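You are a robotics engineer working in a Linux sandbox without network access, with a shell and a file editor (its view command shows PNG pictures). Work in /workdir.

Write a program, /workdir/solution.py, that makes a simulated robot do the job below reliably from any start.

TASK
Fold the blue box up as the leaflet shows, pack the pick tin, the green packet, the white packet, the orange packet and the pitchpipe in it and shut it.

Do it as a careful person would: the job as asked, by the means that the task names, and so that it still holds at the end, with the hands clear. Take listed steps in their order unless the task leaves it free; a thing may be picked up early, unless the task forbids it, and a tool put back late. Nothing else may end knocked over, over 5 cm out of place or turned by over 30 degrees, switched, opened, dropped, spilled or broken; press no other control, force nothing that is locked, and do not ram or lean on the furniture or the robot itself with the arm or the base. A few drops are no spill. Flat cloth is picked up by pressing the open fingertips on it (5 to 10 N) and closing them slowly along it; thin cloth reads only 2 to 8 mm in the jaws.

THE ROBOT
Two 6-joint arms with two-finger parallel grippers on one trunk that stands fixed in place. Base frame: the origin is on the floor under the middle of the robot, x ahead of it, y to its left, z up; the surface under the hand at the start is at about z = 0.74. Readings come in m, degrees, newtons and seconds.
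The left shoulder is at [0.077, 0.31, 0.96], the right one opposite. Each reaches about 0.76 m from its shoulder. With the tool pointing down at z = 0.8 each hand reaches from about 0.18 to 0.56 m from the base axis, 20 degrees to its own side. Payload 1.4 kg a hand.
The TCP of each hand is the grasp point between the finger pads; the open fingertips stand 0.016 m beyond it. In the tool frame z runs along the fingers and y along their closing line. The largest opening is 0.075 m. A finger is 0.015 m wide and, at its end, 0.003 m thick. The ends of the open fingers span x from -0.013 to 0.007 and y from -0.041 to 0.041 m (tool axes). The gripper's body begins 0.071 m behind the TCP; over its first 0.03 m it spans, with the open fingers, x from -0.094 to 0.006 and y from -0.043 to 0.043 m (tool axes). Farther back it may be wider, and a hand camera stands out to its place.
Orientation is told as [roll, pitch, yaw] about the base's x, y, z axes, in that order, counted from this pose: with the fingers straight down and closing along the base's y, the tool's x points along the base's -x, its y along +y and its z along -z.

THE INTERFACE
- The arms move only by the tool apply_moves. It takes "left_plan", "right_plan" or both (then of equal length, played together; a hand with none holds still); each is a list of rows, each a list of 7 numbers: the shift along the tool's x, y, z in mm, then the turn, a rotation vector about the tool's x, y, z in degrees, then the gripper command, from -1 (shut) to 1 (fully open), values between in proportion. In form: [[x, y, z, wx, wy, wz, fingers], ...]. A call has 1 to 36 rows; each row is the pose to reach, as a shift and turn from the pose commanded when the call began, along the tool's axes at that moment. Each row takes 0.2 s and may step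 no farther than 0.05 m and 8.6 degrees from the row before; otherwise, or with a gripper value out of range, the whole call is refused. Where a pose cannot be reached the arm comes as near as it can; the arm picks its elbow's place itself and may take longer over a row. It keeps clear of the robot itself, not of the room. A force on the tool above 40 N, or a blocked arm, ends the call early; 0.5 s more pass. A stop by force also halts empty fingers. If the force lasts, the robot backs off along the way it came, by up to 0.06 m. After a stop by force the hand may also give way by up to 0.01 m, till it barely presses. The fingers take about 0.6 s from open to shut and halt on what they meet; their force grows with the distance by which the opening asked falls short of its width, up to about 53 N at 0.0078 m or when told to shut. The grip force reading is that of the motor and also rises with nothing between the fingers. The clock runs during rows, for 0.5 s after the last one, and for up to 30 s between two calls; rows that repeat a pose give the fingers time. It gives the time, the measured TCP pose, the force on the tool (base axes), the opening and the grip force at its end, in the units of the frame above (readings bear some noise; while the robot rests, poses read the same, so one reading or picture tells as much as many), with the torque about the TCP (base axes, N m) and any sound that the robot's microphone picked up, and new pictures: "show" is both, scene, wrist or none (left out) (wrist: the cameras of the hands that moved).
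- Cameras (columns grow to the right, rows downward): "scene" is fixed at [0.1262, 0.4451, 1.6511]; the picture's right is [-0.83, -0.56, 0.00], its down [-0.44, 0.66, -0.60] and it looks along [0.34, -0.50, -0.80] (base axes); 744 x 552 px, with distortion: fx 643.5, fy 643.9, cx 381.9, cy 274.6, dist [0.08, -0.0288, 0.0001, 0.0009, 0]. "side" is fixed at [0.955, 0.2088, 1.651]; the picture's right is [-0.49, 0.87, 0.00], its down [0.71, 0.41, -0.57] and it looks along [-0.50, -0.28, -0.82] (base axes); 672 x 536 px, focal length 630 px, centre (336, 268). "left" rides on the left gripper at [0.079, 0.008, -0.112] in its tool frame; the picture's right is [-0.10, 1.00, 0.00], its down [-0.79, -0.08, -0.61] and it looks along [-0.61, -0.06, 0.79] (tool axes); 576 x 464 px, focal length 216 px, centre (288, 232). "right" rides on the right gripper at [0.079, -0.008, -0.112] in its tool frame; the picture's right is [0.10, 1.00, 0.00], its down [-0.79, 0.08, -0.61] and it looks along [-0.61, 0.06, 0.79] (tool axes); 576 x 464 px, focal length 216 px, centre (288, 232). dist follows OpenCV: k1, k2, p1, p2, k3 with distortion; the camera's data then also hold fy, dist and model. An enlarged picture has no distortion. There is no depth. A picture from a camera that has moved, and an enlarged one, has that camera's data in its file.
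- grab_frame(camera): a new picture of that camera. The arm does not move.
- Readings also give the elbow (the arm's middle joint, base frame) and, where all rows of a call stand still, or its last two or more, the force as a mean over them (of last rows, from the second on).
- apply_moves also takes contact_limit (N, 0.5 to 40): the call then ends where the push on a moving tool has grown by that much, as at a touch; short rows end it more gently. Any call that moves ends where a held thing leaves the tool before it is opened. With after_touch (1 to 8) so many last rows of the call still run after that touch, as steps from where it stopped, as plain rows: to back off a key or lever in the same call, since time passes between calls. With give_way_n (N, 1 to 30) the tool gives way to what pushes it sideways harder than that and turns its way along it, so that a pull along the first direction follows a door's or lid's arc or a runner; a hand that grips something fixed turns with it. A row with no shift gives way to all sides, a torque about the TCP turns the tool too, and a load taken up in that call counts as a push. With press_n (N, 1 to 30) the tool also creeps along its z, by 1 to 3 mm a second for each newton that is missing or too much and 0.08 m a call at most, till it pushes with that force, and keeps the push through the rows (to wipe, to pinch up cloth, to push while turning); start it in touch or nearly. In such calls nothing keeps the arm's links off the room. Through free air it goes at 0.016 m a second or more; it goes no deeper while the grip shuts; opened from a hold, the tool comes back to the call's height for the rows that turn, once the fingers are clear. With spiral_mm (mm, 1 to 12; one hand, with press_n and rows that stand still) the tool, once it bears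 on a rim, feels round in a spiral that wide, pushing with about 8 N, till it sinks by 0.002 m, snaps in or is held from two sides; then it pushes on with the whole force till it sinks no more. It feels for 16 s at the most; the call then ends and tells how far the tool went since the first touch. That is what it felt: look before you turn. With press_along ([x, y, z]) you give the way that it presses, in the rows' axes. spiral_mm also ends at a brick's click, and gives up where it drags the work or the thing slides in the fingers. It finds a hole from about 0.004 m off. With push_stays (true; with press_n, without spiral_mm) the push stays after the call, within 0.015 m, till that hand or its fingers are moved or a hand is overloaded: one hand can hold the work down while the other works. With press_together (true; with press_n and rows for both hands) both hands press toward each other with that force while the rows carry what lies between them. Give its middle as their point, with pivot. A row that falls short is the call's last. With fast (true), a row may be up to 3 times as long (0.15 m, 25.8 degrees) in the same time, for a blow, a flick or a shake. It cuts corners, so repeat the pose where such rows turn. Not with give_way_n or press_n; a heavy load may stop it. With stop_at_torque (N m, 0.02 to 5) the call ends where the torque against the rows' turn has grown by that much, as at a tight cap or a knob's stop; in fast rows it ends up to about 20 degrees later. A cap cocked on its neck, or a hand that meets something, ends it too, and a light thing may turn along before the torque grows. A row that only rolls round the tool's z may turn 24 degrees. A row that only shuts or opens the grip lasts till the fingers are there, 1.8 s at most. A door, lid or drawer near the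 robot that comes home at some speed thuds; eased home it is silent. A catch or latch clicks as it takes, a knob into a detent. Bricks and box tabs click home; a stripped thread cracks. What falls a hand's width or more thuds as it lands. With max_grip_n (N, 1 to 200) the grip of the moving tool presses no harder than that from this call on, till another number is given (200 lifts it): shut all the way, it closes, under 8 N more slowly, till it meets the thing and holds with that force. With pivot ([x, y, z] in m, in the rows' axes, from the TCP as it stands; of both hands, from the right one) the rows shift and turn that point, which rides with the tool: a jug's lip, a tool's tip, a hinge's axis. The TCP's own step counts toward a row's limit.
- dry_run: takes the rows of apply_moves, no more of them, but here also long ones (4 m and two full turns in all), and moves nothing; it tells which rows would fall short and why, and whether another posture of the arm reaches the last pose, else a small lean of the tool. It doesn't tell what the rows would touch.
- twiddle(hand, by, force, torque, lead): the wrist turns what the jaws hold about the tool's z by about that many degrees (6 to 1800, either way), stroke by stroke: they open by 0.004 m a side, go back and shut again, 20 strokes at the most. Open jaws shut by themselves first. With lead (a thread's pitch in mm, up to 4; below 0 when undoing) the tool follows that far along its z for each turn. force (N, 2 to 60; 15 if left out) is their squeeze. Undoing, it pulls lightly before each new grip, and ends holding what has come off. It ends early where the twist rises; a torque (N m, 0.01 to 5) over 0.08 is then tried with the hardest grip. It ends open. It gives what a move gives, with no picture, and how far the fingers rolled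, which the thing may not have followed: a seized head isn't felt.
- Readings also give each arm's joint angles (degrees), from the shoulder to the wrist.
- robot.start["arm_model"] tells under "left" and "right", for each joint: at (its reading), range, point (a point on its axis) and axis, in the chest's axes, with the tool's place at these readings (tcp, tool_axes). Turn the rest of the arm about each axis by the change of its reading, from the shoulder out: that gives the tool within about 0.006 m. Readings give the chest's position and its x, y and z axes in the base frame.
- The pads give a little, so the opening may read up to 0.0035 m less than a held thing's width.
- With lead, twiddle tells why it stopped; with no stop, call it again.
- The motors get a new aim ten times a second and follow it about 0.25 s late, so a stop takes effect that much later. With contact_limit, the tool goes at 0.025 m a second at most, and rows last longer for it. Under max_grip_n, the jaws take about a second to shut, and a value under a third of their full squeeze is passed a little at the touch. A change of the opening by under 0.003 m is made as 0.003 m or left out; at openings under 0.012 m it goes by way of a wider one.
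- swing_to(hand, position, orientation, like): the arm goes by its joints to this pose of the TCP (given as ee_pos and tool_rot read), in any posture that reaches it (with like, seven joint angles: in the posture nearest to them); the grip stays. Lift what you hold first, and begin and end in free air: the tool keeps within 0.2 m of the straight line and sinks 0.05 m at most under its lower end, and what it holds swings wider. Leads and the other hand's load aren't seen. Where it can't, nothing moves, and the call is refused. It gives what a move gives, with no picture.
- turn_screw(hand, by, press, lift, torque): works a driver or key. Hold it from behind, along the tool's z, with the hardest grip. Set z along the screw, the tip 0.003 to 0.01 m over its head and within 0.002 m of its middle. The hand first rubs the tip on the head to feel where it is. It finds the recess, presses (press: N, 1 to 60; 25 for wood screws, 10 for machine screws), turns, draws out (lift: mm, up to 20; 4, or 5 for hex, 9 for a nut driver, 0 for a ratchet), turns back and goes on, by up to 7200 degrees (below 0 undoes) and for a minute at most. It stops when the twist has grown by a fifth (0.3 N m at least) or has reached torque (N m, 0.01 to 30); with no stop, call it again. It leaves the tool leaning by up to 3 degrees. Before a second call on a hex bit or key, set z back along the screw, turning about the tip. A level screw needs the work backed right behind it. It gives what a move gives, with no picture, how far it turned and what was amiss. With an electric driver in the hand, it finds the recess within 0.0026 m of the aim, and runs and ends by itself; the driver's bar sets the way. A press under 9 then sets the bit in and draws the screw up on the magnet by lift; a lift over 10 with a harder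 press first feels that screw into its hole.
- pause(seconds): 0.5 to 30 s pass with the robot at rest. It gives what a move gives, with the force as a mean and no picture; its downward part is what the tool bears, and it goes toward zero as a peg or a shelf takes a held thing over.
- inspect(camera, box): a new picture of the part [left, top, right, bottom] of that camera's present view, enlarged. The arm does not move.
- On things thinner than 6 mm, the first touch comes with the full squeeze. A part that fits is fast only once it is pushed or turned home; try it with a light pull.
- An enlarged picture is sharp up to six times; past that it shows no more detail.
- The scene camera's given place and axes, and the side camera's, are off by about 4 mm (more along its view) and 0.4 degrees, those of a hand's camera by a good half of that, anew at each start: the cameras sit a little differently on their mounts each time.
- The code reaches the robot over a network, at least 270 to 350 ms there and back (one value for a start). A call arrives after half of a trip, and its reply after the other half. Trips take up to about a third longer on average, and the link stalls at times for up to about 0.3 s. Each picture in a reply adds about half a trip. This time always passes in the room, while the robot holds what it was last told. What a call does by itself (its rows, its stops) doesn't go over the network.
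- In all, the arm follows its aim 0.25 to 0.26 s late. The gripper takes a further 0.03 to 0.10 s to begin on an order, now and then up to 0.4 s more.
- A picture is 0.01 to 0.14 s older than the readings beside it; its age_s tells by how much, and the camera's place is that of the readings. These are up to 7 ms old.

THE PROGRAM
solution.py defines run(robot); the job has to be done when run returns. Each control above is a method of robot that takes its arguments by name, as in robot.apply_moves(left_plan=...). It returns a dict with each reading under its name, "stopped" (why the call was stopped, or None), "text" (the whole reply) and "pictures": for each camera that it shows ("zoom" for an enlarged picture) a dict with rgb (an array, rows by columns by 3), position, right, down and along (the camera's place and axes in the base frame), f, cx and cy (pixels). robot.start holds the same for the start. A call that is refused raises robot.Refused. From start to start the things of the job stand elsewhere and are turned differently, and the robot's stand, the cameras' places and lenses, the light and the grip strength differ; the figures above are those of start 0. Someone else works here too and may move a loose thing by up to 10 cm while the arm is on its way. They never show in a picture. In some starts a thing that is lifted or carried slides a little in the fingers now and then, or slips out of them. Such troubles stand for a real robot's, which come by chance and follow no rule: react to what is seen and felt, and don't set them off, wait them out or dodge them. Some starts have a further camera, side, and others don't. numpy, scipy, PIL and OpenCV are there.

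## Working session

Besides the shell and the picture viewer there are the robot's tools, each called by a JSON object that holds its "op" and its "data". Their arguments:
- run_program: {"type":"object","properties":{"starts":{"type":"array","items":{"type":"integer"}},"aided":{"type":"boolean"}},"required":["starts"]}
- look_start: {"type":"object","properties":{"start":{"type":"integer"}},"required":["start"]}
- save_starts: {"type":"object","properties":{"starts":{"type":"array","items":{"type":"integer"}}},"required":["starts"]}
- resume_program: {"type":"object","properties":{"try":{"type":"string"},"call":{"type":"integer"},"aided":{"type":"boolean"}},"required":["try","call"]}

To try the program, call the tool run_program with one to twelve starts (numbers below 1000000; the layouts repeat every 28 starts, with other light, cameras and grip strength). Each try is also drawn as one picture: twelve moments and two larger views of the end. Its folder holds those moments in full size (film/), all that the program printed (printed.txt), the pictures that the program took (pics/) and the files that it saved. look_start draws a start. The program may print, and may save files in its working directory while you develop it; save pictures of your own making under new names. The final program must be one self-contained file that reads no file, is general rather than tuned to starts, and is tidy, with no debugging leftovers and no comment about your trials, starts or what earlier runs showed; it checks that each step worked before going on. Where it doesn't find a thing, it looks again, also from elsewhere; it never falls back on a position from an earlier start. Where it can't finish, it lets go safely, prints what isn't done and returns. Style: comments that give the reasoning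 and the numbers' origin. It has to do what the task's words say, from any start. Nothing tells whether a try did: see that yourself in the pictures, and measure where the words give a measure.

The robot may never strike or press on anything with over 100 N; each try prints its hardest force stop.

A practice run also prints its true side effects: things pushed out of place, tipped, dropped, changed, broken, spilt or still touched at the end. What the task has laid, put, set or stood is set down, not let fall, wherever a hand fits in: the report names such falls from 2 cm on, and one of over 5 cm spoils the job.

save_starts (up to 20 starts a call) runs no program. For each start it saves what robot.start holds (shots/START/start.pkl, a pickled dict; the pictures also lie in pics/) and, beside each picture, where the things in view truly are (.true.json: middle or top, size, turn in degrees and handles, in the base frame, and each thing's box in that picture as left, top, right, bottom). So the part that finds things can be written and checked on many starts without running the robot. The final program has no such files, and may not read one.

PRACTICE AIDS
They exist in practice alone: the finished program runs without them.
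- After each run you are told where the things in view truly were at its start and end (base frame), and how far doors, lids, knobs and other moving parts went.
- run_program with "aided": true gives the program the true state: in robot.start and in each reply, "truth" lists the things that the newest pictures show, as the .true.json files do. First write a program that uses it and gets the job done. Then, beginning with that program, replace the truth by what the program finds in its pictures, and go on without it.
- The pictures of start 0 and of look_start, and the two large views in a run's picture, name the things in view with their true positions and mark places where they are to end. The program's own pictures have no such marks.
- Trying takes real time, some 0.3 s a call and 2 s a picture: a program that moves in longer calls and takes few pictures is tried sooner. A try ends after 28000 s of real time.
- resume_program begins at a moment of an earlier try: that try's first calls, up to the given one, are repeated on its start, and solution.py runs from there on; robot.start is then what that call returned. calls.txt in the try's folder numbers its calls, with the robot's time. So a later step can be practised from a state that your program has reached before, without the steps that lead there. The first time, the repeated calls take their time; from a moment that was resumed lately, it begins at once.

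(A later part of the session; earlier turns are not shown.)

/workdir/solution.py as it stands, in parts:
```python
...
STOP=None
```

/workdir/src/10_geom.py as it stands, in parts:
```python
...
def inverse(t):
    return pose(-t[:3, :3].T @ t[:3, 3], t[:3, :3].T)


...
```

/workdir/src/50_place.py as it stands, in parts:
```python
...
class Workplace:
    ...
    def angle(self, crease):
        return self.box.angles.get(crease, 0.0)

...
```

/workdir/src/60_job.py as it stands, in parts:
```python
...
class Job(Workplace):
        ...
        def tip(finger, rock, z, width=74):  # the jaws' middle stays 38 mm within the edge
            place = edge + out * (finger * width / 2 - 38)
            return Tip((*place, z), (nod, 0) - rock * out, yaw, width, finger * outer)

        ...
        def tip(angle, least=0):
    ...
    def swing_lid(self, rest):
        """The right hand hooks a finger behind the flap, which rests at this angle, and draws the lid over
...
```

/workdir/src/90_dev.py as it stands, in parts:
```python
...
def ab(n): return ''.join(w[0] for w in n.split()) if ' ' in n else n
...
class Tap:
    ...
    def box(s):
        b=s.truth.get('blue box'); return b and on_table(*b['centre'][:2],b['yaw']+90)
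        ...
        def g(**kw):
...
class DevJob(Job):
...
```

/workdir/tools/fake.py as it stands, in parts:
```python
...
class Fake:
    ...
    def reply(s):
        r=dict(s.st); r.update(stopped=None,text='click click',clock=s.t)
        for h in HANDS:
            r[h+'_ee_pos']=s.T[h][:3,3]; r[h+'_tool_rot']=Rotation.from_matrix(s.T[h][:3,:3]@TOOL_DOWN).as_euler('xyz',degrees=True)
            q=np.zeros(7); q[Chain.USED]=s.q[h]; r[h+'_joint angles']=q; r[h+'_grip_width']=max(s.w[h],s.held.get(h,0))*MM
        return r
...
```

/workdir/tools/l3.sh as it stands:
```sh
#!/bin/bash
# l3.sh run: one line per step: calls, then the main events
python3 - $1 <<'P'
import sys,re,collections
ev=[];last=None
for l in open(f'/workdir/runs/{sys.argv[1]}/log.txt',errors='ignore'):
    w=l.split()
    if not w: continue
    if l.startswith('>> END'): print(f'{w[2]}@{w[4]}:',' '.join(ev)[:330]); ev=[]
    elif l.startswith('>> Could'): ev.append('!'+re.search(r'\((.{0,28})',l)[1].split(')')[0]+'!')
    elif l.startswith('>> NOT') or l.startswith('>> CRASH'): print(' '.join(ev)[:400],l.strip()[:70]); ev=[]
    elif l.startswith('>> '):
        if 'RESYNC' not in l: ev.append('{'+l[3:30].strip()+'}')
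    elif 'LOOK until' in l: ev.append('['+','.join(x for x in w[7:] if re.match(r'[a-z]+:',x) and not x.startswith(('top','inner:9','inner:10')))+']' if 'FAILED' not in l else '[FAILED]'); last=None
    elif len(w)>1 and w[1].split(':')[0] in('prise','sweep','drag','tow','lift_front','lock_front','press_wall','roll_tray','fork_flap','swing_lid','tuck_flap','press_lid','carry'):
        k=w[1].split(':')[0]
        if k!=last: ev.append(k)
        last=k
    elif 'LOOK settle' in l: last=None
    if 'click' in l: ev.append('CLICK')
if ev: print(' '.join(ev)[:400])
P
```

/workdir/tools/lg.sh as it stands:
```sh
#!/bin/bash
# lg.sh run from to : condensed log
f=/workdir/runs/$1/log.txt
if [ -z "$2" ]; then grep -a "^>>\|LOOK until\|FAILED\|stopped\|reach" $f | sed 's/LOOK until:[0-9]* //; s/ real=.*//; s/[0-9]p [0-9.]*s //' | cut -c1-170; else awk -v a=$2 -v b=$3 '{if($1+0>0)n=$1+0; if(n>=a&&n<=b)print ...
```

View /workdir/v/a.png

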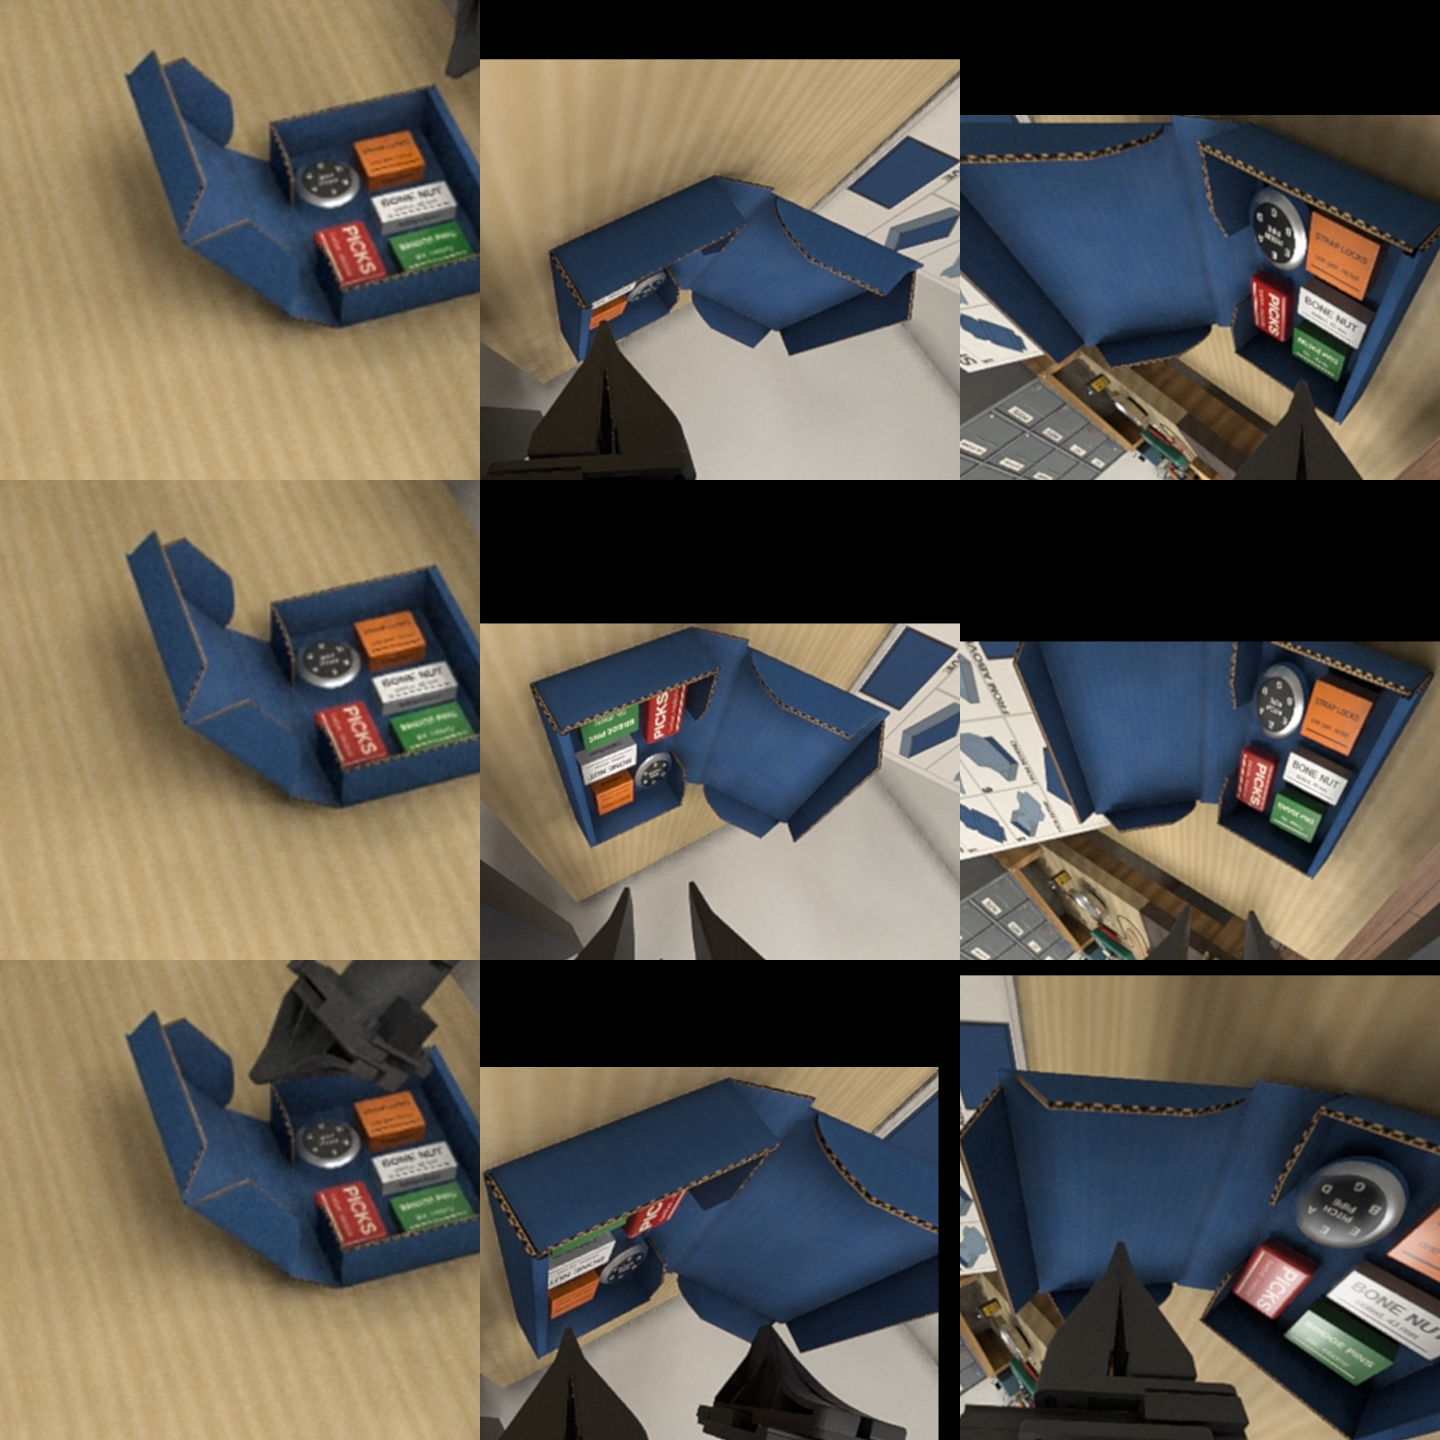

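```bash
cd /workdir; cat exp/x41.py; cat dev.sh; cat src/40_hands.py
```

```text
def exp(s):
    T=s.hands.robot; g=s.go; k=[0]
    def go(step=30,turn=8,dwell=0.0,grip=None,holding=False,frame=None,**ways):
        if len(ways.get('right',[]))==9:
            for t in ways['right']:
                g(step,right=[t]); r=T.grab_frame(camera='side'); cv2.imwrite(f'sw{k[0]}.png',np.asarray(r['pictures']['side']['rgb'])[:,:,::-1]); k[0]+=1
                LOG.write(f"   {(inverse(s.box.frame)@s.hands.tip('right'))[:3,3]*1000} {s.hands.reply['right_ft_force']} { {ab(a):round(b) for a,b in T.seen.items() if a in('back','lid','flap','left back ear','left wing')} }\n")
        else: g(step,turn,dwell,grip,holding,frame,**ways)
    s.go=go
    s.swing_lid(57)
DevJob.exp=exp; DevJob.steps=lambda s:[s.exp]*20; STOP='exp'
#!/bin/bash
# dev.sh [python settings]
cd /workdir; (echo "import os; os.environ['OMP_NUM_THREADS']=os.environ['OPENBLAS_NUM_THREADS']='1'"; cat src/[1-9]*.py; echo "$1") > solution.py; python3 -m py_compile solution.py


# --------------------------------------------------------------------------- the hands

TIP = pose([0, 0, 14.5 * MM])  # the fingers' ends, seen from the TCP
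OPEN = 75.0
# N m per radian, from how far each joint gives way while a hand presses on the table.
STIFFNESS = np.array([260, 350, 200, 48, 15, 11.0])
# The hand's shape in mm from the fingers' ends, measured in close-ups. A finger thickens toward
# its root, and its edge on the tool's -x side slants at 43 degrees.
FINGER = np.array([(0, 2.5), (22, 6), (30, 7), (40, 11), (60, 20), (72, 24)])
PALM = np.array([(x, y, -100, 18) for x in (-77, -45, -12) for y in (-27, 0, 27)]
                + [(-44, 0, -135, 32), (-44, 0, -170, 32)]  # the neck
                + [(x, 0, -145, 12) for x in (0, 20, 40, 60)] + [(82, 0, -135, 22)])  # the camera
BEAM = (np.eye(4), (-0.2, -0.5, 0), (0.165, 0.5, 0.857))  # the part of the robot that it keeps off

# Ways through the air, the lowest first: the height to go up to, and how far toward the hand's side.
DETOURS = ((0, 0), (0.87, 0), (0.93, 0), (0.85, 0.1), (1.02, 0), (0.93, 0.12), (1.0, 0.12), (1.0, 0.2))


def finger_face(spacing):
    """Points over a finger's outer face: (x, thickness, z)."""
    return np.array([(x, np.interp(depth, *FINGER.T), -depth) for depth in np.arange(0, 73, spacing)
                     for x in np.linspace(-6 - 0.93 * depth, 6, 2 + int(depth / (spacing + 4)))])


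FINE_FACE, COARSE_FACE = finger_face(2), finger_face(12)


def first_free(ways):
    """The first of some (lack of room, ...) that lacks next to none, or else the least bad one."""
    tried = []
    for way in ways:
        if way[0] < 0.003:
            return way
        tried.append(way)
    return min(tried, key=lambda way: way[0])


@dataclasses.dataclass(frozen=True)
class Tip:
    """Where the fingers' ends are to be, in a frame that lies on the table (mm, degrees, N)."""
    place: tuple
    lean: tuple = (0, 0)  # how far the wrist leans toward the frame's x and y
    yaw: float = 0.0  # at 0 the fingers close along y, and the camera stands out toward -x
    width: float = 0.0
    finger: int = 0  # place is that of the pad on the tool's +y or -y side; 0: midway between them
    push: tuple = (0, 0, 0)  # on the work
    squeeze: bool = False  # the jaws are told to shut, and `width` is that of what they hold
    carry: np.ndarray = dataclasses.field(default_factory=pose)  # moves the frame, hand and all

    def but(self, **changes):
        return dataclasses.replace(self, **changes)

    def shifted(self, *by):
        return self.but(place=np.add(self.place, by), push=(0, 0, 0))

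    def pressing(self, force, sideways=(0, 0)):
        return self.but(push=(*sideways, -force))

    def opening(self):
        return 0.0 if self.squeeze else self.width

    def pose(self, frame):
        nod, tilt, _ = rot_z(-self.yaw) @ [*self.lean, 0]
        axes = rot_z(self.yaw) @ rot_vec((-tilt, 0, 0)) @ rot_vec((0, nod, 0)) @ TOOL_DOWN
        middle = self.place - axes[:, 1] * self.finger * self.width / 2
        return frame @ self.carry @ pose(middle * MM, axes)


class Hands:
    """Moves the hands to true poses: it allows for the joints' offsets and for their softness."""

    def __init__(self, robot):
        self.robot, self.reply = robot, robot.start
        self.chain = {h: Chain(robot.start, h) for h in HANDS}
        self.offset = {h: np.zeros(6) for h in HANDS}
        self.aim = {h: read_pose(robot.start, h) for h in HANDS}
        self.opening = {h: self.width(h) for h in HANDS}
        self.clicks = 0

    def width(self, hand):
        return self.reply[hand + '_grip_width'] / MM

    def joints(self, hand):
        """The joint angles as read, made exact from the finer reading of the pose."""
        coarse = np.array(self.reply[hand + '_joint angles'])[Chain.USED]
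        return self.chain[hand].solve(read_pose(self.reply, hand), coarse, margin=-20)[0]

    def links(self, hand):
        return self.chain[hand].forward(self.joints(hand) + self.offset[hand])

    def tip(self, hand):
        return self.links(hand)[0] @ TIP

    def posture(self, hand, tip, frame, ease=0):
        """The joint readings that give this tip, or None where the arm doesn't reach it.

        For that the wrist may lean by up to `ease` degrees more: toward the shoulder where the
        place is far, and away from it where the hand's camera would meet the trunk."""
        chain = self.chain[hand]
        toward = unit((apply(inverse(frame @ tip.carry), chain.points[0]) / MM - tip.place)[:2])
        for more in sorted(range(-min(ease, 16), ease + 1, 2), key=abs):
            goal = tip.but(lean=tip.lean + more * toward).pose(frame)
            q, reached = chain.solve(goal @ inverse(TIP), chain.guess(goal), margin=-3)
            _, points, axes = chain.forward(q)
            levers = np.cross(axes, apply(goal, [0, tip.finger * tip.width / 2 * MM, 0]) - points)
            q += np.degrees(levers @ (frame[:3, :3] @ tip.push) / STIFFNESS) - self.offset[hand]
            if (reached and np.all((q > chain.low + 2.5) & (q < chain.high - 2.5))
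                    and distances([BEAM], self.body(hand, q, tip.width)).min() > 0.003):
                return q
        return None

    def needed_posture(self, hand, tip, frame, ease):
        q = self.posture(hand, tip, frame, ease)
        if q is None:
            raise Trouble(f'the {hand} hand does not reach {np.round(tip.pose(frame)[:3, 3], 3)}')
        return q

    def body(self, hand, q, width):
        """Spheres (x, y, z, radius) that fill a hand, its wrist's motors and its forearm."""
        tool, points, axes = self.chain[hand].forward(q)
        x, thick, z = COARSE_FACE.T
        local = np.vstack([np.c_[x, s * (width + thick) / 2, z, thick / 2] for s in (1, -1)] + [PALM])
        arm = [(*(points[4] + along * axes[4]), 0.032) for along in (-0.03, 0.03)] + [(*points[3], 0.046)]
        arm += [(*(points[3] + k / 4 * (points[2] - points[3])), 0.036) for k in (1, 2, 3, 4)]
        return np.vstack([np.c_[apply(tool @ TIP, local[:, :3] * MM), local[:, 3] * MM], arm])

    def clearance(self, state, blocks):
        """For each sphere of one arm or both (joint readings and opening), the way to what is nearest.

        The robot keeps off itself by its readings, and wants its arms 18 mm apart (asked by dry_run)."""
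        read = [self.body(h, s[:6], s[6]) for h, s in state.items()]
        true = [self.body(h, s[:6] + self.offset[h], s[6]) for h, s in state.items()]
        room = np.minimum(distances([BEAM], np.vstack(read)), distances(blocks or [BEAM], np.vstack(true)))
        if len(state) == 1:
            return room
        apart = np.minimum(between(*read) - 0.018, between(*true))
        return np.minimum(room, np.r_[apart.min(1), apart.min(0)])

    def raised(self, hand, state, height, aside=0.0):
        """A hand's joints and opening with its tool lifted to a height and moved toward its own
        side, or as near to that as it goes."""
        tool = self.chain[hand].forward(state[:6])[0]
        tool[:3, 3] += 0, SIGN[hand] * aside, max(0, height - tool[2, 3])
        return np.r_[self.chain[hand].solve(tool, state[:6], margin=4)[0], state[6]]

    def states_between(self, start, end):
        """States from one to another, in steps that are short enough for a row."""
        count = 0
        for h in HANDS:
            tools = [self.chain[h].forward(q)[0] for q in np.linspace(start[h][:6], end[h][:6], 4)]
            shift, turn = np.max([gap(a, b) for a, b in zip(tools, tools[1:])], 0)
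            count = max(count, math.ceil(3 * shift / 0.035 - 0.01), math.ceil(3 * turn / 7.5 - 0.01))
        return [{h: start[h] + (end[h] - start[h]) * (k + 1) / count for h in HANDS}
                for k in range(count)]

    def travel(self, frame, goals, blocks):
        """Bring hands to their tips through free air: by the lowest way that stays 20 mm off
        everything (or as far off as its ends are), together or one after the other."""
        start = {h: np.r_[self.joints(h), self.width(h)] for h in HANDS}
        end = {**start, **{h: np.r_[self.needed_posture(h, tip, frame, 45), tip.width]
                           for h, tip in goals.items()}}
        need = np.minimum(self.clearance(start, blocks), self.clearance(end, blocks)).clip(None, 0.02)

        def leg(group, state):
            """Ways for some hands at rising heights, each with the room that it lacks."""
            for height, aside in DETOURS:
                states = [state, state]
                for ends, *detour in ((start, height, aside), (end, height, aside), (end, 0, 0)):
                    via = {**state, **{h: self.raised(h, ends[h], *detour) for h in group}}
                    states += self.states_between(states[-1], via)
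                yield max((need - self.clearance(s, blocks)).max() for s in states), group, states[1:]

        def route(order):
            legs = []
            for group in order:
                legs.append(first_free(leg(group, legs[-1][2][-1] if legs else start)))
            return max(lack for lack, _, _ in legs), legs

        orders = [[tuple(goals)]] + ([[(h,), (OTHER[h],)] for h in HANDS] if len(goals) > 1 else [])
        lack, legs = first_free(map(route, orders))
        if lack > 0.018:
            raise Trouble('there is no free way for the hands')
        for _, group, states in legs:
            states += states[-1:] * 2  # time to come to rest, as pictures follow
            self.play({h: [(self.chain[h].forward(s[h][:6])[0], s[h][6]) for s in states] for h in group})
        for h in HANDS:
            self.confirm_aim(h)

    def go(self, frame, ways, step=30.0, turn=8.0, dwell=0.0, grip=None, holding=False):
        """Lead the hands in step through their lists of tips, by at most `step` mm a row."""
        rows = {h: [] for h in ways}
        last = {h: (self.aim[h], self.opening[h]) for h in ways}
        for k in range(max(map(len, ways.values()))):
            tips = {h: way[min(k, len(way) - 1)] for h, way in ways.items()}
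            goal = {h: (self.chain[h].forward(self.needed_posture(h, tip, frame, 12))[0], tip.opening())
                    for h, tip in tips.items()}
            count = 1
            for h in ways:
                shift, angle = gap(last[h][0] @ TIP, goal[h][0] @ TIP)
                # The jaws close by some 25 mm in a row's time; 15 leaves them a reserve.
                count = max(count, shift / MM / step, angle / turn,
                            abs(goal[h][1] - last[h][1]) / min(step, 15))
            for share in np.arange(1, math.ceil(count) + 1) / math.ceil(count):
                for h in ways:
                    (a, wide_a), (b, wide_b) = last[h], goal[h]
                    rows[h].append((blend(a, b, share), wide_a + share * (wide_b - wide_a)))
            last = goal
        self.play({h: r + [r[-1]] * round(dwell / 0.2) for h, r in rows.items()}, grip, holding)

    def grip(self, hand, width, force=200):
        self.play({hand: [(self.aim[hand], width)] * 3}, force)

    def rise(self, height):
        """Draw the fingers out of the work along their length, and lift the hands to a height. The
        one that is higher stays so by up to 60 mm, as its arm may pass over the other hand. If
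        they still meet, they go one by one."""
        lead = {h: np.clip(self.aim[h][2, 3] - self.aim[OTHER[h]][2, 3], 0, 0.06) for h in HANDS}
        for group in (HANDS, ['left'], ['right'], ['left']):
            rows = {}
            for h in group:
                state = self.raised(h, np.r_[self.joints(h), self.opening[h]], height + lead[h])
                goal, aim = self.chain[h].forward(state[:6])[0], self.aim[h]
                out = aim @ pose([0, 0, -np.clip(TABLE + 0.08 - aim[2, 3], 0, 0.055)])
                rows[h] = [(blend(a, b, k / n), self.opening[h])
                           for a, b, n in ((aim, out, 4), (out, goal, 9)) for k in range(1, n + 1)]
            with contextlib.suppress(Trouble):
                self.play(rows)
                if group is HANDS:
                    break
        for h in HANDS:
            self.confirm_aim(h)

    def confirm_aim(self, hand):
        """Rows count from the pose last commanded, which a call that fell short leaves in doubt. In
        free air a hand rests within 4 mm of it; if this one doesn't, its aim is set anew."""
        here = read_pose(self.reply, hand)
        shift, turn = gap(self.aim[hand], here)
        if shift > 0.006 or turn > 2:
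            self.aim[hand] = here
            with contextlib.suppress(self.robot.Refused):
                self.reply = self.robot.swing_to(
                    hand=hand, position=self.reply[hand + '_ee_pos'], orientation=self.reply[hand + '_tool_rot'],
                    like=self.reply[hand + '_joint angles'])

    def play(self, rows, grip=None, holding=False):
        """Send rows of (pose, opening), 36 a call. The robot stops when something leaves its jaws,
        and takes card that springs off a finger for that; unless a hand is `holding`, the rows go on."""
        for _ in range(8):
            plans, grip, count = {'max_grip_n': grip} if grip else {}, None, len(next(iter(rows.values())))
            for h in rows:
                steps = [(inverse(self.aim[h]) @ t, w) for t, w in rows[h][:36]]
                plans[h + '_plan'] = [[*(t[:3, 3] / MM).tolist(), *vec_rot(t[:3, :3]).tolist(),
                                       float(np.clip(2 * w / OPEN - 1, -1, 1))] for t, w in steps]
            try:
                self.reply = self.robot.apply_moves(**plans)
            except self.robot.Refused as refusal:
                raise Trouble(f'a move was refused: {refusal}') from None
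            for h in rows:
                self.aim[h], self.opening[h] = rows[h][:36][-1]
            self.clicks += self.reply['text'].count('click')
            stop, done = self.reply['stopped'], 36
            if stop or 'out of reach' in self.reply['text']:
                # A stop puts the aims of both arms where the arms are, so a hand at rest loses its push.
                moved, rows = tuple(rows), {h: rows.get(h) or [(self.aim[h], self.opening[h])] * count for h in HANDS}
                self.aim.update({h: read_pose(self.reply, h) for h in (HANDS if stop else moved)})
                if not stop or 'left the tool' not in stop:
                    raise Trouble(stop or 'out of reach')
                if holding:
                    raise Slipped(stop)
                row = re.search(r'row (\d+)', stop)
                done = min(max(int(row[1]) - 2, 0) if row else 36, count - 1)
            if done >= count:
                return
            rows = {h: rest[done:] for h, rest in rows.items()}
        raise Trouble('the robot keeps stopping')
```

```bash
cd /workdir; cat src/90_dev.py; tools/lg.sh 097_start86 395 430 230
```

```text
# ---- dev only
import pickle,time,os,sys,glob,traceback
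np.set_printoptions(suppress=True,linewidth=200,precision=1); cv2.setNumThreads(1)
NOSIDE=lambda k:k%2; STOP=None; CHEAT=False; ZOOM=True
TRUE={'left side':'left side','right side':'right side','left front ear':'left front ear','right front ear':'right front ear','left back ear':'left back ear','right back ear':'right back ear','front wall':'front','wall top':'top','inner wall':'inner','back wall':'back','lid':'lid','lid flap':'flap','left lid wing':'left wing','right lid wing':'right wing'}
def ab(n): return ''.join(w[0] for w in n.split()) if ' ' in n else n
def caller():
    f=sys._getframe(2); skip=('go','play','travel','travel_alone','approach','<lambda>','hold','bear','grip','dplay','dlook','g','look','attempt','views','view','<listcomp>')
    while f.f_code.co_name in skip: f=f.f_back
    return f'{f.f_code.co_name}:{f.f_lineno}'
class Tap:
    def __init__(s,robot): s.r=robot; s.start=dict(robot.start); s.Refused=robot.Refused; s.n=0; s.seen={}; s.truth={}; s.pics=[]; s.job=None; s.take(robot.start)
    def take(s,r):
        ch=''
        for t in r.get('truth',[]):
            s.truth[t['name']]=t
            if 'now' in t and t['name'][9:] in TRUE:
                k=TRUE[t['name'][9:]]
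                if abs(t['now']-s.seen.get(k,0))>=1.5: ch+=f" {ab(k)}:{t['now']:.0f}"; s.seen[k]=t['now']
        return ch
    def box(s):
        b=s.truth.get('blue box'); return b and on_table(*b['centre'][:2],b['yaw']+90)
    def __getattr__(s,k):
        f=getattr(s.r,k)
        def g(**kw):
            r=f(**kw); s.n+=1; ch=s.take(r); J=s.job
            if k=='grab_frame': s.pics.append((kw['camera'],{**J.hands.reply,**r}))
            elif k=='swing_to': LOG.write(f">> {s.n} RESYNC {kw['hand']} {caller()}\n")
            elif k=='apply_moves' and J.box is not None:
                o=''; H=J.hands; H.reply=r; B=J.box.frame
                for h in HANDS:
                    p=(inverse(B)@H.tip(h))[:3,3]*1000
                    if p[2]<125 and (h+'_plan' in kw or ch): o+=f" {h[0]}({p[0]:.0f},{p[1]:.0f},{p[2]:.0f})w{H.width(h):.0f}F{tuple(int(round(x)) for x in B[:3,:3].T@r[h+'_ft_force'])}".replace(', ',',')
                if s.box() is not None:
                    b=s.truth['blue box']; c=apply(inverse(B),b['centre'])*1000-s.bias; o+=f" box({c[0]:.0f},{c[1]:.0f},{c[2]:.0f}){wrap(b['yaw']+90-heading(B)):.0f}/{b.get('tilt')}"
                x=' '.join(l[:100] for l in r['text'].split('\n') if 'heard' in l or 'stopped' in l or 'reach' in l)
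                LOG.write(f"{s.n} {caller()}{o}{ch} {x}\n"); LOG.flush()
            return r
        return g
    bias=np.zeros(3)
def small(r):
    r=dict(r); r['pictures']={c:{**p,'rgb':cv2.imencode('.png',np.asarray(p['rgb']))[1]} for c,p in r['pictures'].items()}; r.pop('arm_model',0); return r
def dump(J,tag,**more):
    T=J.hands.robot; T.k=getattr(T,'_k',0) if '_k' in T.__dict__ else 0; T._k=T.k+1
    pickle.dump(dict(tag=tag,pics=[(c,small(r)) for c,r in T.pics],mount=J.eyes.errors,cov=J.eyes.covariance,offset=J.hands.offset,truth=dict(T.truth),seen=dict(T.seen),model=MODEL,**more),open(f'look{T.n:03d}.pkl','wb')); T.pics=[]
class DevJob(Job):
    def look(s,step_back=False):
        T=s.hands.robot; T.pics=[]; prior=(s.box.frame,dict(s.box.angles)); doubts=dict(s.doubts); tag=caller(); t0=time.process_time(); views=[]
        ok=False; v0=s.eyes.views
        def keep(h):
            views[:]=v0(h); return list(views)
        s.eyes.views=keep
        try: r=super().look(step_back); ok=True; return r
        finally:
            s.eyes.views=v0; views=views if ok else []
            o=f'{T.n} LOOK {tag} {len(T.pics)}p {time.process_time()-t0:.1f}s {"/".join(str(int(x)) for x in agreement(views,s.box)) if views else "FAILED"}'
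            if T.box() is not None:
                e=inverse(s.box.frame)@T.box(); o+=f' e({e[0,3]*1000-T.bias[0]:.0f},{e[1,3]*1000-T.bias[1]:.0f}){heading(e):.1f}'
            if s.station is not None: e=inverse(s.station)@s.box.frame; o+=f' s({e[0,3]*1000:.0f},{e[1,3]*1000:.0f}){heading(e):.0f}'
            o+=''.join(f' {ab(k)}:{s.angle(k):.0f}'+(f'({T.seen.get(k,0):.0f})' if T.truth else '') for k in PANELS if k in doubts or (T.truth and abs(s.angle(k)-T.seen.get(k,0))>6))
            LOG.write(o+'\n'); LOG.flush(); dump(s,tag,prior=prior,doubts=doubts,result=(s.box.frame,dict(s.box.angles)))
            if CHEAT and T.truth: s.box=s.box.folded({k:T.seen[k] for k in doubts if k in T.seen})
    def has_moved(s,thing,views):
        a=s.places[thing]; r=super().has_moved(thing,views)
        if s.places[thing] is not a: LOG.write(f'>> refound {gap(a,s.places[thing])[0]*1000:.0f}{s.errors([thing])}\n')
        return r
    def errors(s,things):
        T=s.hands.robot; o=''
        for th in things:
            t=T.truth.get(th.name); f=s.places.get(th)
            if f is None: o+=f' {th.name[:5]}:--'
            elif t: e=(np.array(t['centre'])-f[:3,3]-s.box.frame[:3,:3]@T.bias/1000)*1000; o+=f" {th.name[:5]}:({e[0]:.0f},{e[1]:.0f}){0 if th.round else wrap(heading(f)-t['yaw'],180):.0f}"
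        return o
    def locate(s,thing,hand,**k):
        T=s.hands.robot; T.pics=[]; tag=caller(); old=s.places.get(thing)
        try: super().locate(thing,hand,**k)
        finally:
            LOG.write(f"{T.n} LOCATE {tag} {len(T.pics)}p{s.errors([thing])} moved {0 if old is None or thing not in s.places else gap(old,s.places[thing])[0]*1000:.0f}\n"); dump(s,tag,thing=thing.name,old=old,table=s.table,result=(s.box.frame,dict(s.box.angles)))
    def survey(s):
        T=s.hands.robot
        try: super().survey()
        finally:
            if T.box() is not None and s.box: e=inverse(s.box.frame)@T.box(); T.bias=np.r_[e[:2,3]*1000,0]
            LOG.write(f'SURVEY table {s.table[:2,3]*1000} {heading(s.table):.1f} box {s.box.frame[:2,3]*1000} {heading(s.box.frame):.0f} bias {T.bias[:2]}{s.errors(THINGS)} off {s.hands.offset} m {[s.eyes.errors[h][:3] for h in HANDS]}\n'.replace('array',''))
    def tour(s):
        v=super().tour(); dump(s,'survey',table=s.table,result=(s.box.frame,{})); return v
def state(J):
    T=J.hands.robot
    return dict(aim=J.hands.aim,opening=J.hands.opening,errors=J.eyes.errors,cov=J.eyes.covariance,fixed=J.eyes.fixed,table=J.table,box=(J.box.frame,J.box.angles),station=J.station,doubts=J.doubts,
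        places={t.name:f for t,f in J.places.items()},packed=[t.name for t in J.packed],parked=J.parked['right'].place,seen=T.seen,truth=T.truth,bias=T.bias,n=T.n,model=MODEL,clock=J.hands.reply['clock'],ee=J.hands.reply['right_ee_pos'])
def run(robot):
    global LOG,MODEL
    LOG=open('log.txt','w'); T=Tap(robot); first=0; S=None
    if robot.start['clock']>1:
        for f in sorted(glob.glob('/workdir/runs/*/state_*.pkl'))[::-1]:
            if abs(float(f.split('_')[-1][:-4])-robot.start['clock'])<8:
                S=pickle.load(open(f,'rb'))
                if np.abs(np.array(S['ee'])-robot.start['right_ee_pos']).max()<.003: break
                S=None
        T.start.update({k:v for k,v in S['model'].items() if k not in T.start}); T.start.setdefault('pictures',{})
    MODEL={k:T.start[k] for k in('arm_model','chest position','chest axes')}
    J=T.job=DevJob(T)
    if not S and NOSIDE(round(robot.start['right_ee_pos'][0]*1e4)): J.eyes.fixed=['scene']; J.eyes.forget(); LOG.write('>> NOSIDE\n')
    if S:
        H=J.hands; H.aim,H.opening=S['aim'],S['opening']; J.eyes.errors,J.eyes.covariance,J.eyes.fixed=S['errors'],S['cov'],S['fixed']; H.offset={h:J.eyes.errors[h,'joints'] for h in HANDS}; J.table,J.station,J.doubts=S['table'],S['station'],S['doubts']; J.box=Box(*S['box'])
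        N={t.name:t for t in THINGS}; J.places={N[k]:f for k,f in S['places'].items()}; J.packed={N[k] for k in S['packed']}; J.laid=set(J.packed); J.parked['right']=J.parked['right'].but(place=S.get('parked',(260,-270,1000))); T.seen,T.truth,T.bias,T.n=S['seen'],S['truth'],S['bias'],S['n']; first=S['next']
    say=lambda *a:(LOG.write('>> '+' '.join(map(str,a))+'\n'),LOG.flush())
    globals()['print']=say; t0=time.time(); res='done'
    for k,step in list(enumerate(J.steps()))[first:]:
        try: step()
        except Trouble as e: res=f'NOT DONE {step.__name__}: {e}'; say(res); J.let_go(); break
        except Exception: res='CRASH '+step.__name__; say(res,traceback.format_exc()); break
        say('END',step.__name__,'call',T.n,f"t={J.hands.reply['clock']:.0f} real={time.time()-t0:.0f} cpu={time.process_time():.0f}")
        pickle.dump({**state(J),'next':k+1},open(f"state_{T.n}_{J.hands.reply['clock']:.2f}.pkl",'wb'))
        if step.__name__==STOP: break
    sys.stdout.write(res+'\n')
395 LOCATE carry:1404 2p pitch:(-6,-3)0 moved 3
397 LOOK until:1174 2p 0.3s 346/301 e(-5,-1)-1.9 s(-5,-9)1 lbe:91(92) rbe:91(92)
>> END pack call 397 t=786 real=900 cpu=37
398 swing_lid:2047 r(217,-54,107)w0F(3,1,0) box(-5,-1,1)-2/0 
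399 swing_lid:2047 l(-66,56,82)w0F(0,0,2) r(284,-34,96)w0F(1,0,-2) box(-5,-1,1)-2/0 
402 LOOK swing_lid:2047 3p 0.3s 666/620 e(-6,-1)-2.0 s(-4,-9)1
403 swing_lid:2048 l(-67,55,51)w0F(0,0,8) r(288,-35,50)w0F(-5,-1,1) box(-6,-1,1)-2/0 
404 swing_lid:2051 l(-67,55,51)w0F(1,1,7) box(-6,-1,1)-2/0 flap:71 lid:48 
405 swing_lid:2052 l(-78,125,76)w0F(1,-2,-2) box(-6,-1,1)-1/0 
406 swing_lid:2053 l(-78,125,76)w0F(1,-2,-2) r(-57,-32,116)w0F(0,-2,2) box(-6,-1,1)-1/0 lid:56 
409 LOOK swing_lid:2054 3p 1.8s 494/391 e(-6,-2)-1.2 s(-5,-8)1 inner:96(88) back:91(9) lid:57(56) flap:49(71) lfe:98(90)
410 tuck_flap:2076 l(97,7,72)w55F(-4,3,0) r(-56,-33,116)w0F(-1,0,3) box(-6,-2,1)-1/0 flap:68 back:90 
411 tuck_flap:2077 l(93,-25,36)w55F(-7,5,1) box(-6,-2,1)-1/0 
412 tuck_flap:2078 l(82,-22,12)w55F(-3,6,20) r(-57,-33,116)w0F(0,-1,1) box(-6,-2,1)-1/0 flap:57 lid:61 
413 tuck_flap:2079 r(-47,-24,121)w29F(-2,-2,0) box(-6,-2,1)-1/0 
414 tuck_flap:2080 l(82,-22,12)w54F(-1,5,20) r(-48,-27,86)w30F(-8,2,3) box(-4,-3,1)1/0 flap:80 lid:74 
417 LOOK tuck_flap:2083 3p 0.5s 329/254 e(-6,-1)-1.2 s(-3,-11)3 inner:95(88) lid:73(74) flap:85(80) lfe:98(90)
418 tuck_flap:2086 l(82,-24,17)w55F(6,-1,4) r(-54,-24,82)w29F(-3,-1,2) box(-6,-1,1)-1/0 back:88 flap:69 lid:78 stopped in row 3 (right hand): the force on the tool passed its limit at 48 N (the readings are from
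>> Could not shut the lid (stopped in row 3 (right hand): the force on the tool passed its limit at 48 N (the readings are from after the stop); the commanded pose is now the measured one); looking again.
419 let_go:1160 l(83,-31,22)w75F(2,0,6) box(-6,-1,1)-1/0 
420 let_go:1160 l(83,-31,22)w75F(1,1,6) r(-52,-23,83)w59F(-3,-1,0) box(-6,-1,1)-1/0 flap:62 lid:76 
421 rise:1028 l(48,-1,114)w75F(4,-2,1) box(-22,6,1)8/0 lid:50 flap:57 back:67 
424 until:1174 box(-23,6,1)8/0 lid:43 
428 until:1174 box(-23,6,1)8/0 
```

```bash
cd /workdir; for d in runs/09[37]_start*; do r=$(basename $d); echo "== $r $(tools/l3.sh $r | grep -a '^fold_flap\|^fold_wings' | sed 's/.*\[/[/' | tr '\n' ' ')"; grep -a -A3 "swing_lid:2048\|swing_lid:20[34][0-9] l(-6[0-9],5[0-9],5" $d/log.txt | head -1 | cut -c1-120;  grep -a "LOOK swing_lid" $d/log.txt | sed -n 2p | cut -c1-170; done
```

```text
== 093_start57 [back:6(36),flap:57(57)] [rw:89(90)] 
392 LOOK swing_lid:2029 3p 13.2s 521/408 e(0,-0)-1.0 s(-9,-7)2 back:91(9) lid:54(54) flap:78(76) lfe:98(90)
== 093_start58 
== 093_start63 [back:7(38),flap:62(61)] [rw:92(92)] 
439 LOOK swing_lid:2029 3p 13.4s 461/347 e(1,-1)-1.0 s(-7,-10)2 inner:93(86) back:90(9) lid:53(52) flap:57(81)
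== 093_start64 [back:8(7),flap:60(60)] [rw:88(89)] 
488 LOOK swing_lid:2029 4p 2.6s 675/535 e(2,0)-1.5 s(-9,-7)-1 inner:95(89) back:91(10) lid:54(52) flap:69(79)
== 093_start68 [back:6(37),flap:57(57)] [front:84(91),rw:90(90)] 
461 LOOK swing_lid:2029 3p 1.8s 692/640 e(26,7)1.2 s(-5,0)-1 inner:97(89) back:9(10) lid:1(-0) flap:55(57) lfe:85(91)
== 093_start69 
== 093_start71 [back:7(37),flap:59(59)] [lfe:83(91),rw:91(92)] 
390 LOOK swing_lid:2029 3p 13.1s 560/443 e(3,-1)2.9 s(-7,-15)2 back:91(9) lid:59(59) flap:39(68) lfe:84(91)
== 093_start73 [back:6(6),flap:59(59)] [rw:91(92)] 
454 LOOK swing_lid:2029 4p 2.5s 739/617 e(-2,7)0.7 s(-3,4)-1 inner:95(89) back:89(8) lid:62(62) flap:71(71) lfe:96(90)
== 093_start74 
== 093_start79 [back:5(37),flap:58(58)] [rw:94(95)] 
430 LOOK swing_lid:2029 3p 1.9s 460/372 e(2,-3)1.1 s(-13,-10)-0 back:90(10) lid:59(59) flap:43(68) lfe:96(90)
== 093_start82 [back:7(6),flap:60(59)] [rw:91(92)] 
447 LOOK swing_lid:2029 4p 2.5s 550/461 e(-0,-1)1.2 s(-8,-5)1 inner:94(88) back:92(9) lid:55(55) flap:49(70) lfe:98(91)
== 093_start83 
== 097_start102 [back:6(6),flap:57(57),rfe:84(91)] [rfe:84(91),rw:90(91)] 
457 swing_lid:2048 l(-68,55,52)w0F(1,-1,6) r(288,-34,48)w0F(-6,-2,0) box(-2,6,1)1/0 
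464 LOOK swing_lid:2054 4p 2.2s 630/504 e(-1,5)0.3 s(-5,-15)1 inner:96(89) back:91(8) lid:55(56) flap:48(73) lfe:98(90) rbe:83(91)
== 097_start103 
== 097_start109 [back:6(6),flap:60(61)] [rw:89(89)] 
443 swing_lid:2048 l(-68,54,52)w0F(-1,2,7) r(286,-36,49)w0F(0,1,1) box(-4,7,1)0/0 
450 LOOK swing_lid:2054 4p 2.1s 809/685 e(-2,6)0.1 s(-10,-2)-0 back:90(8) lid:49(48) flap:87(87)
== 097_start111 [back:8(8),flap:62(62)] [ls:78(89),rw:92(92)] 
458 swing_lid:2048 l(-68,52,53)w0F(0,3,7) r(282,-35,56)w0F(-5,-1,1) box(-3,-1,1)-0/0 
465 LOOK swing_lid:2054 4p 2.5s 636/521 e(-1,-2)-0.4 s(-8,-5)0 back:90(12) lid:49(48) flap:66(84) lfe:97(90)
== 097_start84 [back:6(33),flap:56(57)] [ls:83(89),rw:94(95)] 
371 swing_lid:2048 l(-66,54,52)w0F(1,-1,6) r(287,-35,48)w0F(0,1,1) box(-2,-1,1)0/0 
377 LOOK swing_lid:2054 3p 12.1s 447/318 e(1,-2)0.3 s(-10,-9)-0 back:91(8) lid:53(53) flap:66(75) lfe:97(90)
== 097_start86 [back:6(6),flap:57(56)] [rw:90(91)] 
403 swing_lid:2048 l(-67,55,51)w0F(0,0,8) r(288,-35,50)w0F(-5,-1,1) box(-6,-1,1)-2/0 
409 LOOK swing_lid:2054 3p 1.8s 494/391 e(-6,-2)-1.2 s(-5,-8)1 inner:96(88) back:91(9) lid:57(56) flap:49(71) lfe:98(90)
== 097_start87 [back:6(37),flap:60(60)] [rw:90(91)] 
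400 swing_lid:2048 l(-67,55,52)w0F(-2,2,6) r(286,-34,47)w0F(-8,-3,1) box(-4,0,1)0/0 
406 LOOK swing_lid:2054 3p 12.4s 436/307 e(-0,-1)0.4 s(-13,-11)-0 back:91(8) lid:52(52) flap:70(81) lfe:84(91)
== 097_start89 [back:8(38),flap:65(64),lfe:84(91)] [front:84(90),lfe:84(91),rw:93(94)] 
401 swing_lid:2048 l(-67,55,52)w0F(1,-1,5) r(280,-34,59)w0F(-1,-1,1) box(-2,0,1)1/0 
407 LOOK swing_lid:2054 3p 12.0s 613/562 e(-1,0)0.9 s(-7,-1)0 back:30(12) lid:8(-0) flap:64(64) lfe:85(91)
== 097_start93 [back:6(6),flap:57(57)] [lfe:79(90),rw:94(94)] 
523 swing_lid:2048 l(-68,53,55)w0F(0,2,5) r(287,-34,49)w0F(-2,-2,1) box(-1,-2,1)0/0 
530 LOOK swing_lid:2054 4p 2.4s 658/495 e(0,-3)0.5 s(-8,13)-1 top:96(90) back:91(8) lid:56(56) flap:69(68)
== 097_start96 [back:6(6),flap:59(58)] [rw:96(96)] 
466 swing_lid:2048 l(-68,55,52)w0F(0,1,3) r(286,-35,46)w0F(-4,-2,1) box(22,2,1)2/0 
472 LOOK swing_lid:2054 3p 1.9s 505/411 e(24,1)1.0 s(-10,1)-2 inner:96(89) back:90(10) lid:60(60) flap:39(74) lfe:98(90)
== 097_start97 [back:8(36),flap:63(63)] [rw:87(88)] 
462 swing_lid:2048 l(-68,53,54)w0F(0,-1,7) r(282,-36,53)w0F(0,0,1) box(-6,2,1)-1/0 
468 LOOK swing_lid:2054 3p 13.3s 699/620 e(-5,1)-1.4 s(-8,-3)1 inner:97(87) back:11(10) lid:-0(-0) flap:63(63) rfe:97(90)
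== 097_start98 [back:8(38),flap:64(64)] [rw:90(91)] 
407 swing_lid:2048 l(-67,55,52)w0F(0,2,9) r(282,-33,55)w0F(-5,-2,1) box(-2,0,1)1/0 
413 LOOK swing_lid:2054 3p 12.9s 755/660 e(-1,-0)1.3 s(-6,6)1 top:97(90) back:39(12) lid:17(40) flap:63(89)
```

```bash
cd /workdir; cat > exp/x43.py <<'E'
def exp(s):
    T=s.hands.robot; g=s.go; k=[0]
    def go(step=30,turn=8,dwell=0.0,grip=None,holding=False,frame=None,**ways):
        if len(ways.get('right',[]))==9:
            for t in ways['right']:
                g(step,right=[t]); r=T.grab_frame(camera='side'); cv2.imwrite(f'sw{k[0]}.png',np.asarray(r['pictures']['side']['rgb'])[:,:,::-1]); r=T.grab_frame(camera='right'); cv2.imwrite(f'sr{k[0]}.png',np.asarray(r['pictures']['right']['rgb'])[:,:,::-1]); r=T.grab_frame(camera='scene'); cv2.imwrite(f'sc{k[0]}.png',np.asarray(r['pictures']['scene']['rgb'])[:,:,::-1]); k[0]+=1
                LOG.write(f"   {(inverse(s.box.frame)@s.hands.tip('right'))[:3,3]*1000} want {t.place} {s.hands.reply['right_ft_force']} { {ab(a):round(b) for a,b in T.seen.items() if a in('back','lid','flap','left back ear','left wing','right wing')} } {s.hands.reply['right_joint angles']}\n")
        else: g(step,turn,dwell,grip,holding,frame,**ways)
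    s.go=go
    LOG.write(str({k:round(v) for k,v in s.box.angles.items()})+'\n')
    s.swing_lid(np.clip(s.angle('flap'), 52, 68))
DevJob.exp=exp; DevJob.steps=lambda s:[s.exp]*20; STOP='exp'
E
./dev.sh "$(cat exp/x43.py)"; grep -c side runs/097_start9[78]/calls.txt; grep -a NOSIDE runs/097_start9[78]/log.txt; ls runs/097_start98/pics | head
```

```text
runs/097_start97/calls.txt:0
runs/097_start98/calls.txt:0
runs/097_start97/log.txt:>> NOSIDE
runs/097_start98/log.txt:>> NOSIDE
000_left.json
000_left.png
000_right.json
000_right.png
000_scene.json
000_scene.png
000_side.json
000_side.png
004_scene.json
004_scene.png
```

{"op": "resume_program", "data": {"try": "097_start98", "call": 401, "aided": true}}

```text
start 98: the program ran to its end; ended at 883 s after 50 calls; force stops 0; side effects: none; picture: runs/098_start98/film.png
truly, at the start (base frame, m): blue box middle [0.358, -0.111, 0.741], turned -93.0 degrees; pick tin middle [0.248, 0.092, 0.748], turned 151.0 degrees; blue box inside top [0.36, -0.112, 0.743], turned -93.0 degrees; green packet middle [0.358, 0.139, 0.749], turned -30.0 degrees; white packet middle [0.453, 0.061, 0.748], turned 152.0 degrees; orange packet middle [0.415, -0.332, 0.75], turned 127.0 degrees; pitchpipe middle [0.535, -0.394, 0.748], turned 1.0 degrees; hand brush middle [0.355, 0.335, 0.889], turned -88.0 degrees; blue box right front ear middle [0.255, -0.216, 0.741], turned to -0.0 degrees (shut 90.0, open 0.0); blue box right side middle [0.352, -0.221, 0.741], turned to 0.0 degrees (shut 90.0, open 0.0); sponge middle [0.352, 0.625, 0.866]; blue box right back ear middle [0.447, -0.226, 0.741], turned to 0.0 degrees (shut 90.0, open 0.0); blue box front wall middle [0.263, -0.106, 0.741], turned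 to -0.0 degrees (shut 90.0, open 0.0); blue box wall top middle [0.236, -0.105, 0.741], turned to -0.0 degrees (shut 90.0, open 0.0); sanding block middle [0.435, 0.625, 0.865], turned -84.0 degrees; maple blank middle [0.524, 0.52, 0.862], turned -90.0 degrees
truly, at the end (base frame, m): blue box middle [0.343, -0.1, 0.741], turned -93.0 degrees; pick tin middle [0.388, -0.068, 0.751], turned 87.0 degrees; blue box inside top [0.344, -0.1, 0.743], turned -93.0 degrees; green packet middle [0.328, -0.05, 0.752], turned 178.0 degrees; white packet middle [0.321, -0.097, 0.751], turned 176.0 degrees; orange packet middle [0.32, -0.148, 0.753], turned 177.0 degrees; pitchpipe middle [0.377, -0.142, 0.751], turned -3.0 degrees; blue box left front ear middle [0.278, -0.039, 0.765], turned to 89.6 degrees (shut 90.0, open 0.0); blue box wall top middle [0.274, -0.096, 0.789], turned to 90.5 degrees (shut 90.0, open 0.0); blue box left side middle [0.348, -0.014, 0.765], turned to 89.2 degrees (shut 90.0, open 0.0); blue box right front ear middle [0.271, -0.154, 0.765], turned to 89.6 degrees (shut 90.0, open 0.0); blue box inner wall middle [0.278, -0.097, 0.765], turned to 88.6 degrees (shut 90.0, open 0.0); blue box front wall middle [0.271, -0.096, 0.765], turned to 89.4 degrees (shut 90.0, open 0.0); blue box right side middle [0.338, -0.187, 0.765], turned to 89.5 degrees (shut 90.0, open 0.0); blue box left back ear middle [0.414, -0.044, 0.765], turned to 90.1 degrees (shut 90.0, open 0.0); blue box right back ear middle [0.407, -0.164, 0.765], turned to 90.5 degrees (shut 90.0, open 0.0)
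truly, parts that move: blue box right front ear turns from 90 (shut) to 0 (open) degrees: -0 at the start, -30.7 to 155.8 on the way, 89.6 at the end; blue box right side turns from 90 (shut) to 0 (open) degrees: 0 at the start, 0 to 147.5 on the way, 89.5 at the end; blue box right back ear turns from 90 (shut) to 0 (open) degrees: 0 at the start, -30.6 to 161.4 on the way, 90.5 at the end; blue box front wall turns from 90 (shut) to 0 (open) degrees: -0 at the start, -0 to 90.5 on the way, 89.4 at the end; blue box wall top turns from 90 (shut) to 0 (open) degrees: -0 at the start, -0 to 95.9 on the way, 90.5 at the end; blue box inner wall turns from 90 (shut) to 0 (open) degrees: -0 at the start, -0 to 109.6 on the way, 88.6 at the end; blue box back wall turns from 90 (shut) to 0 (open) degrees: -0 at the start, -0.1 to 88.6 on the way, 36.2 at the end; blue box left front ear turns from 90 (shut) to 0 (open) degrees: -0 at the start, -33 to 161.4 on the way, 89.6 at the end
NOT DONE exp: the lid has not come along
```

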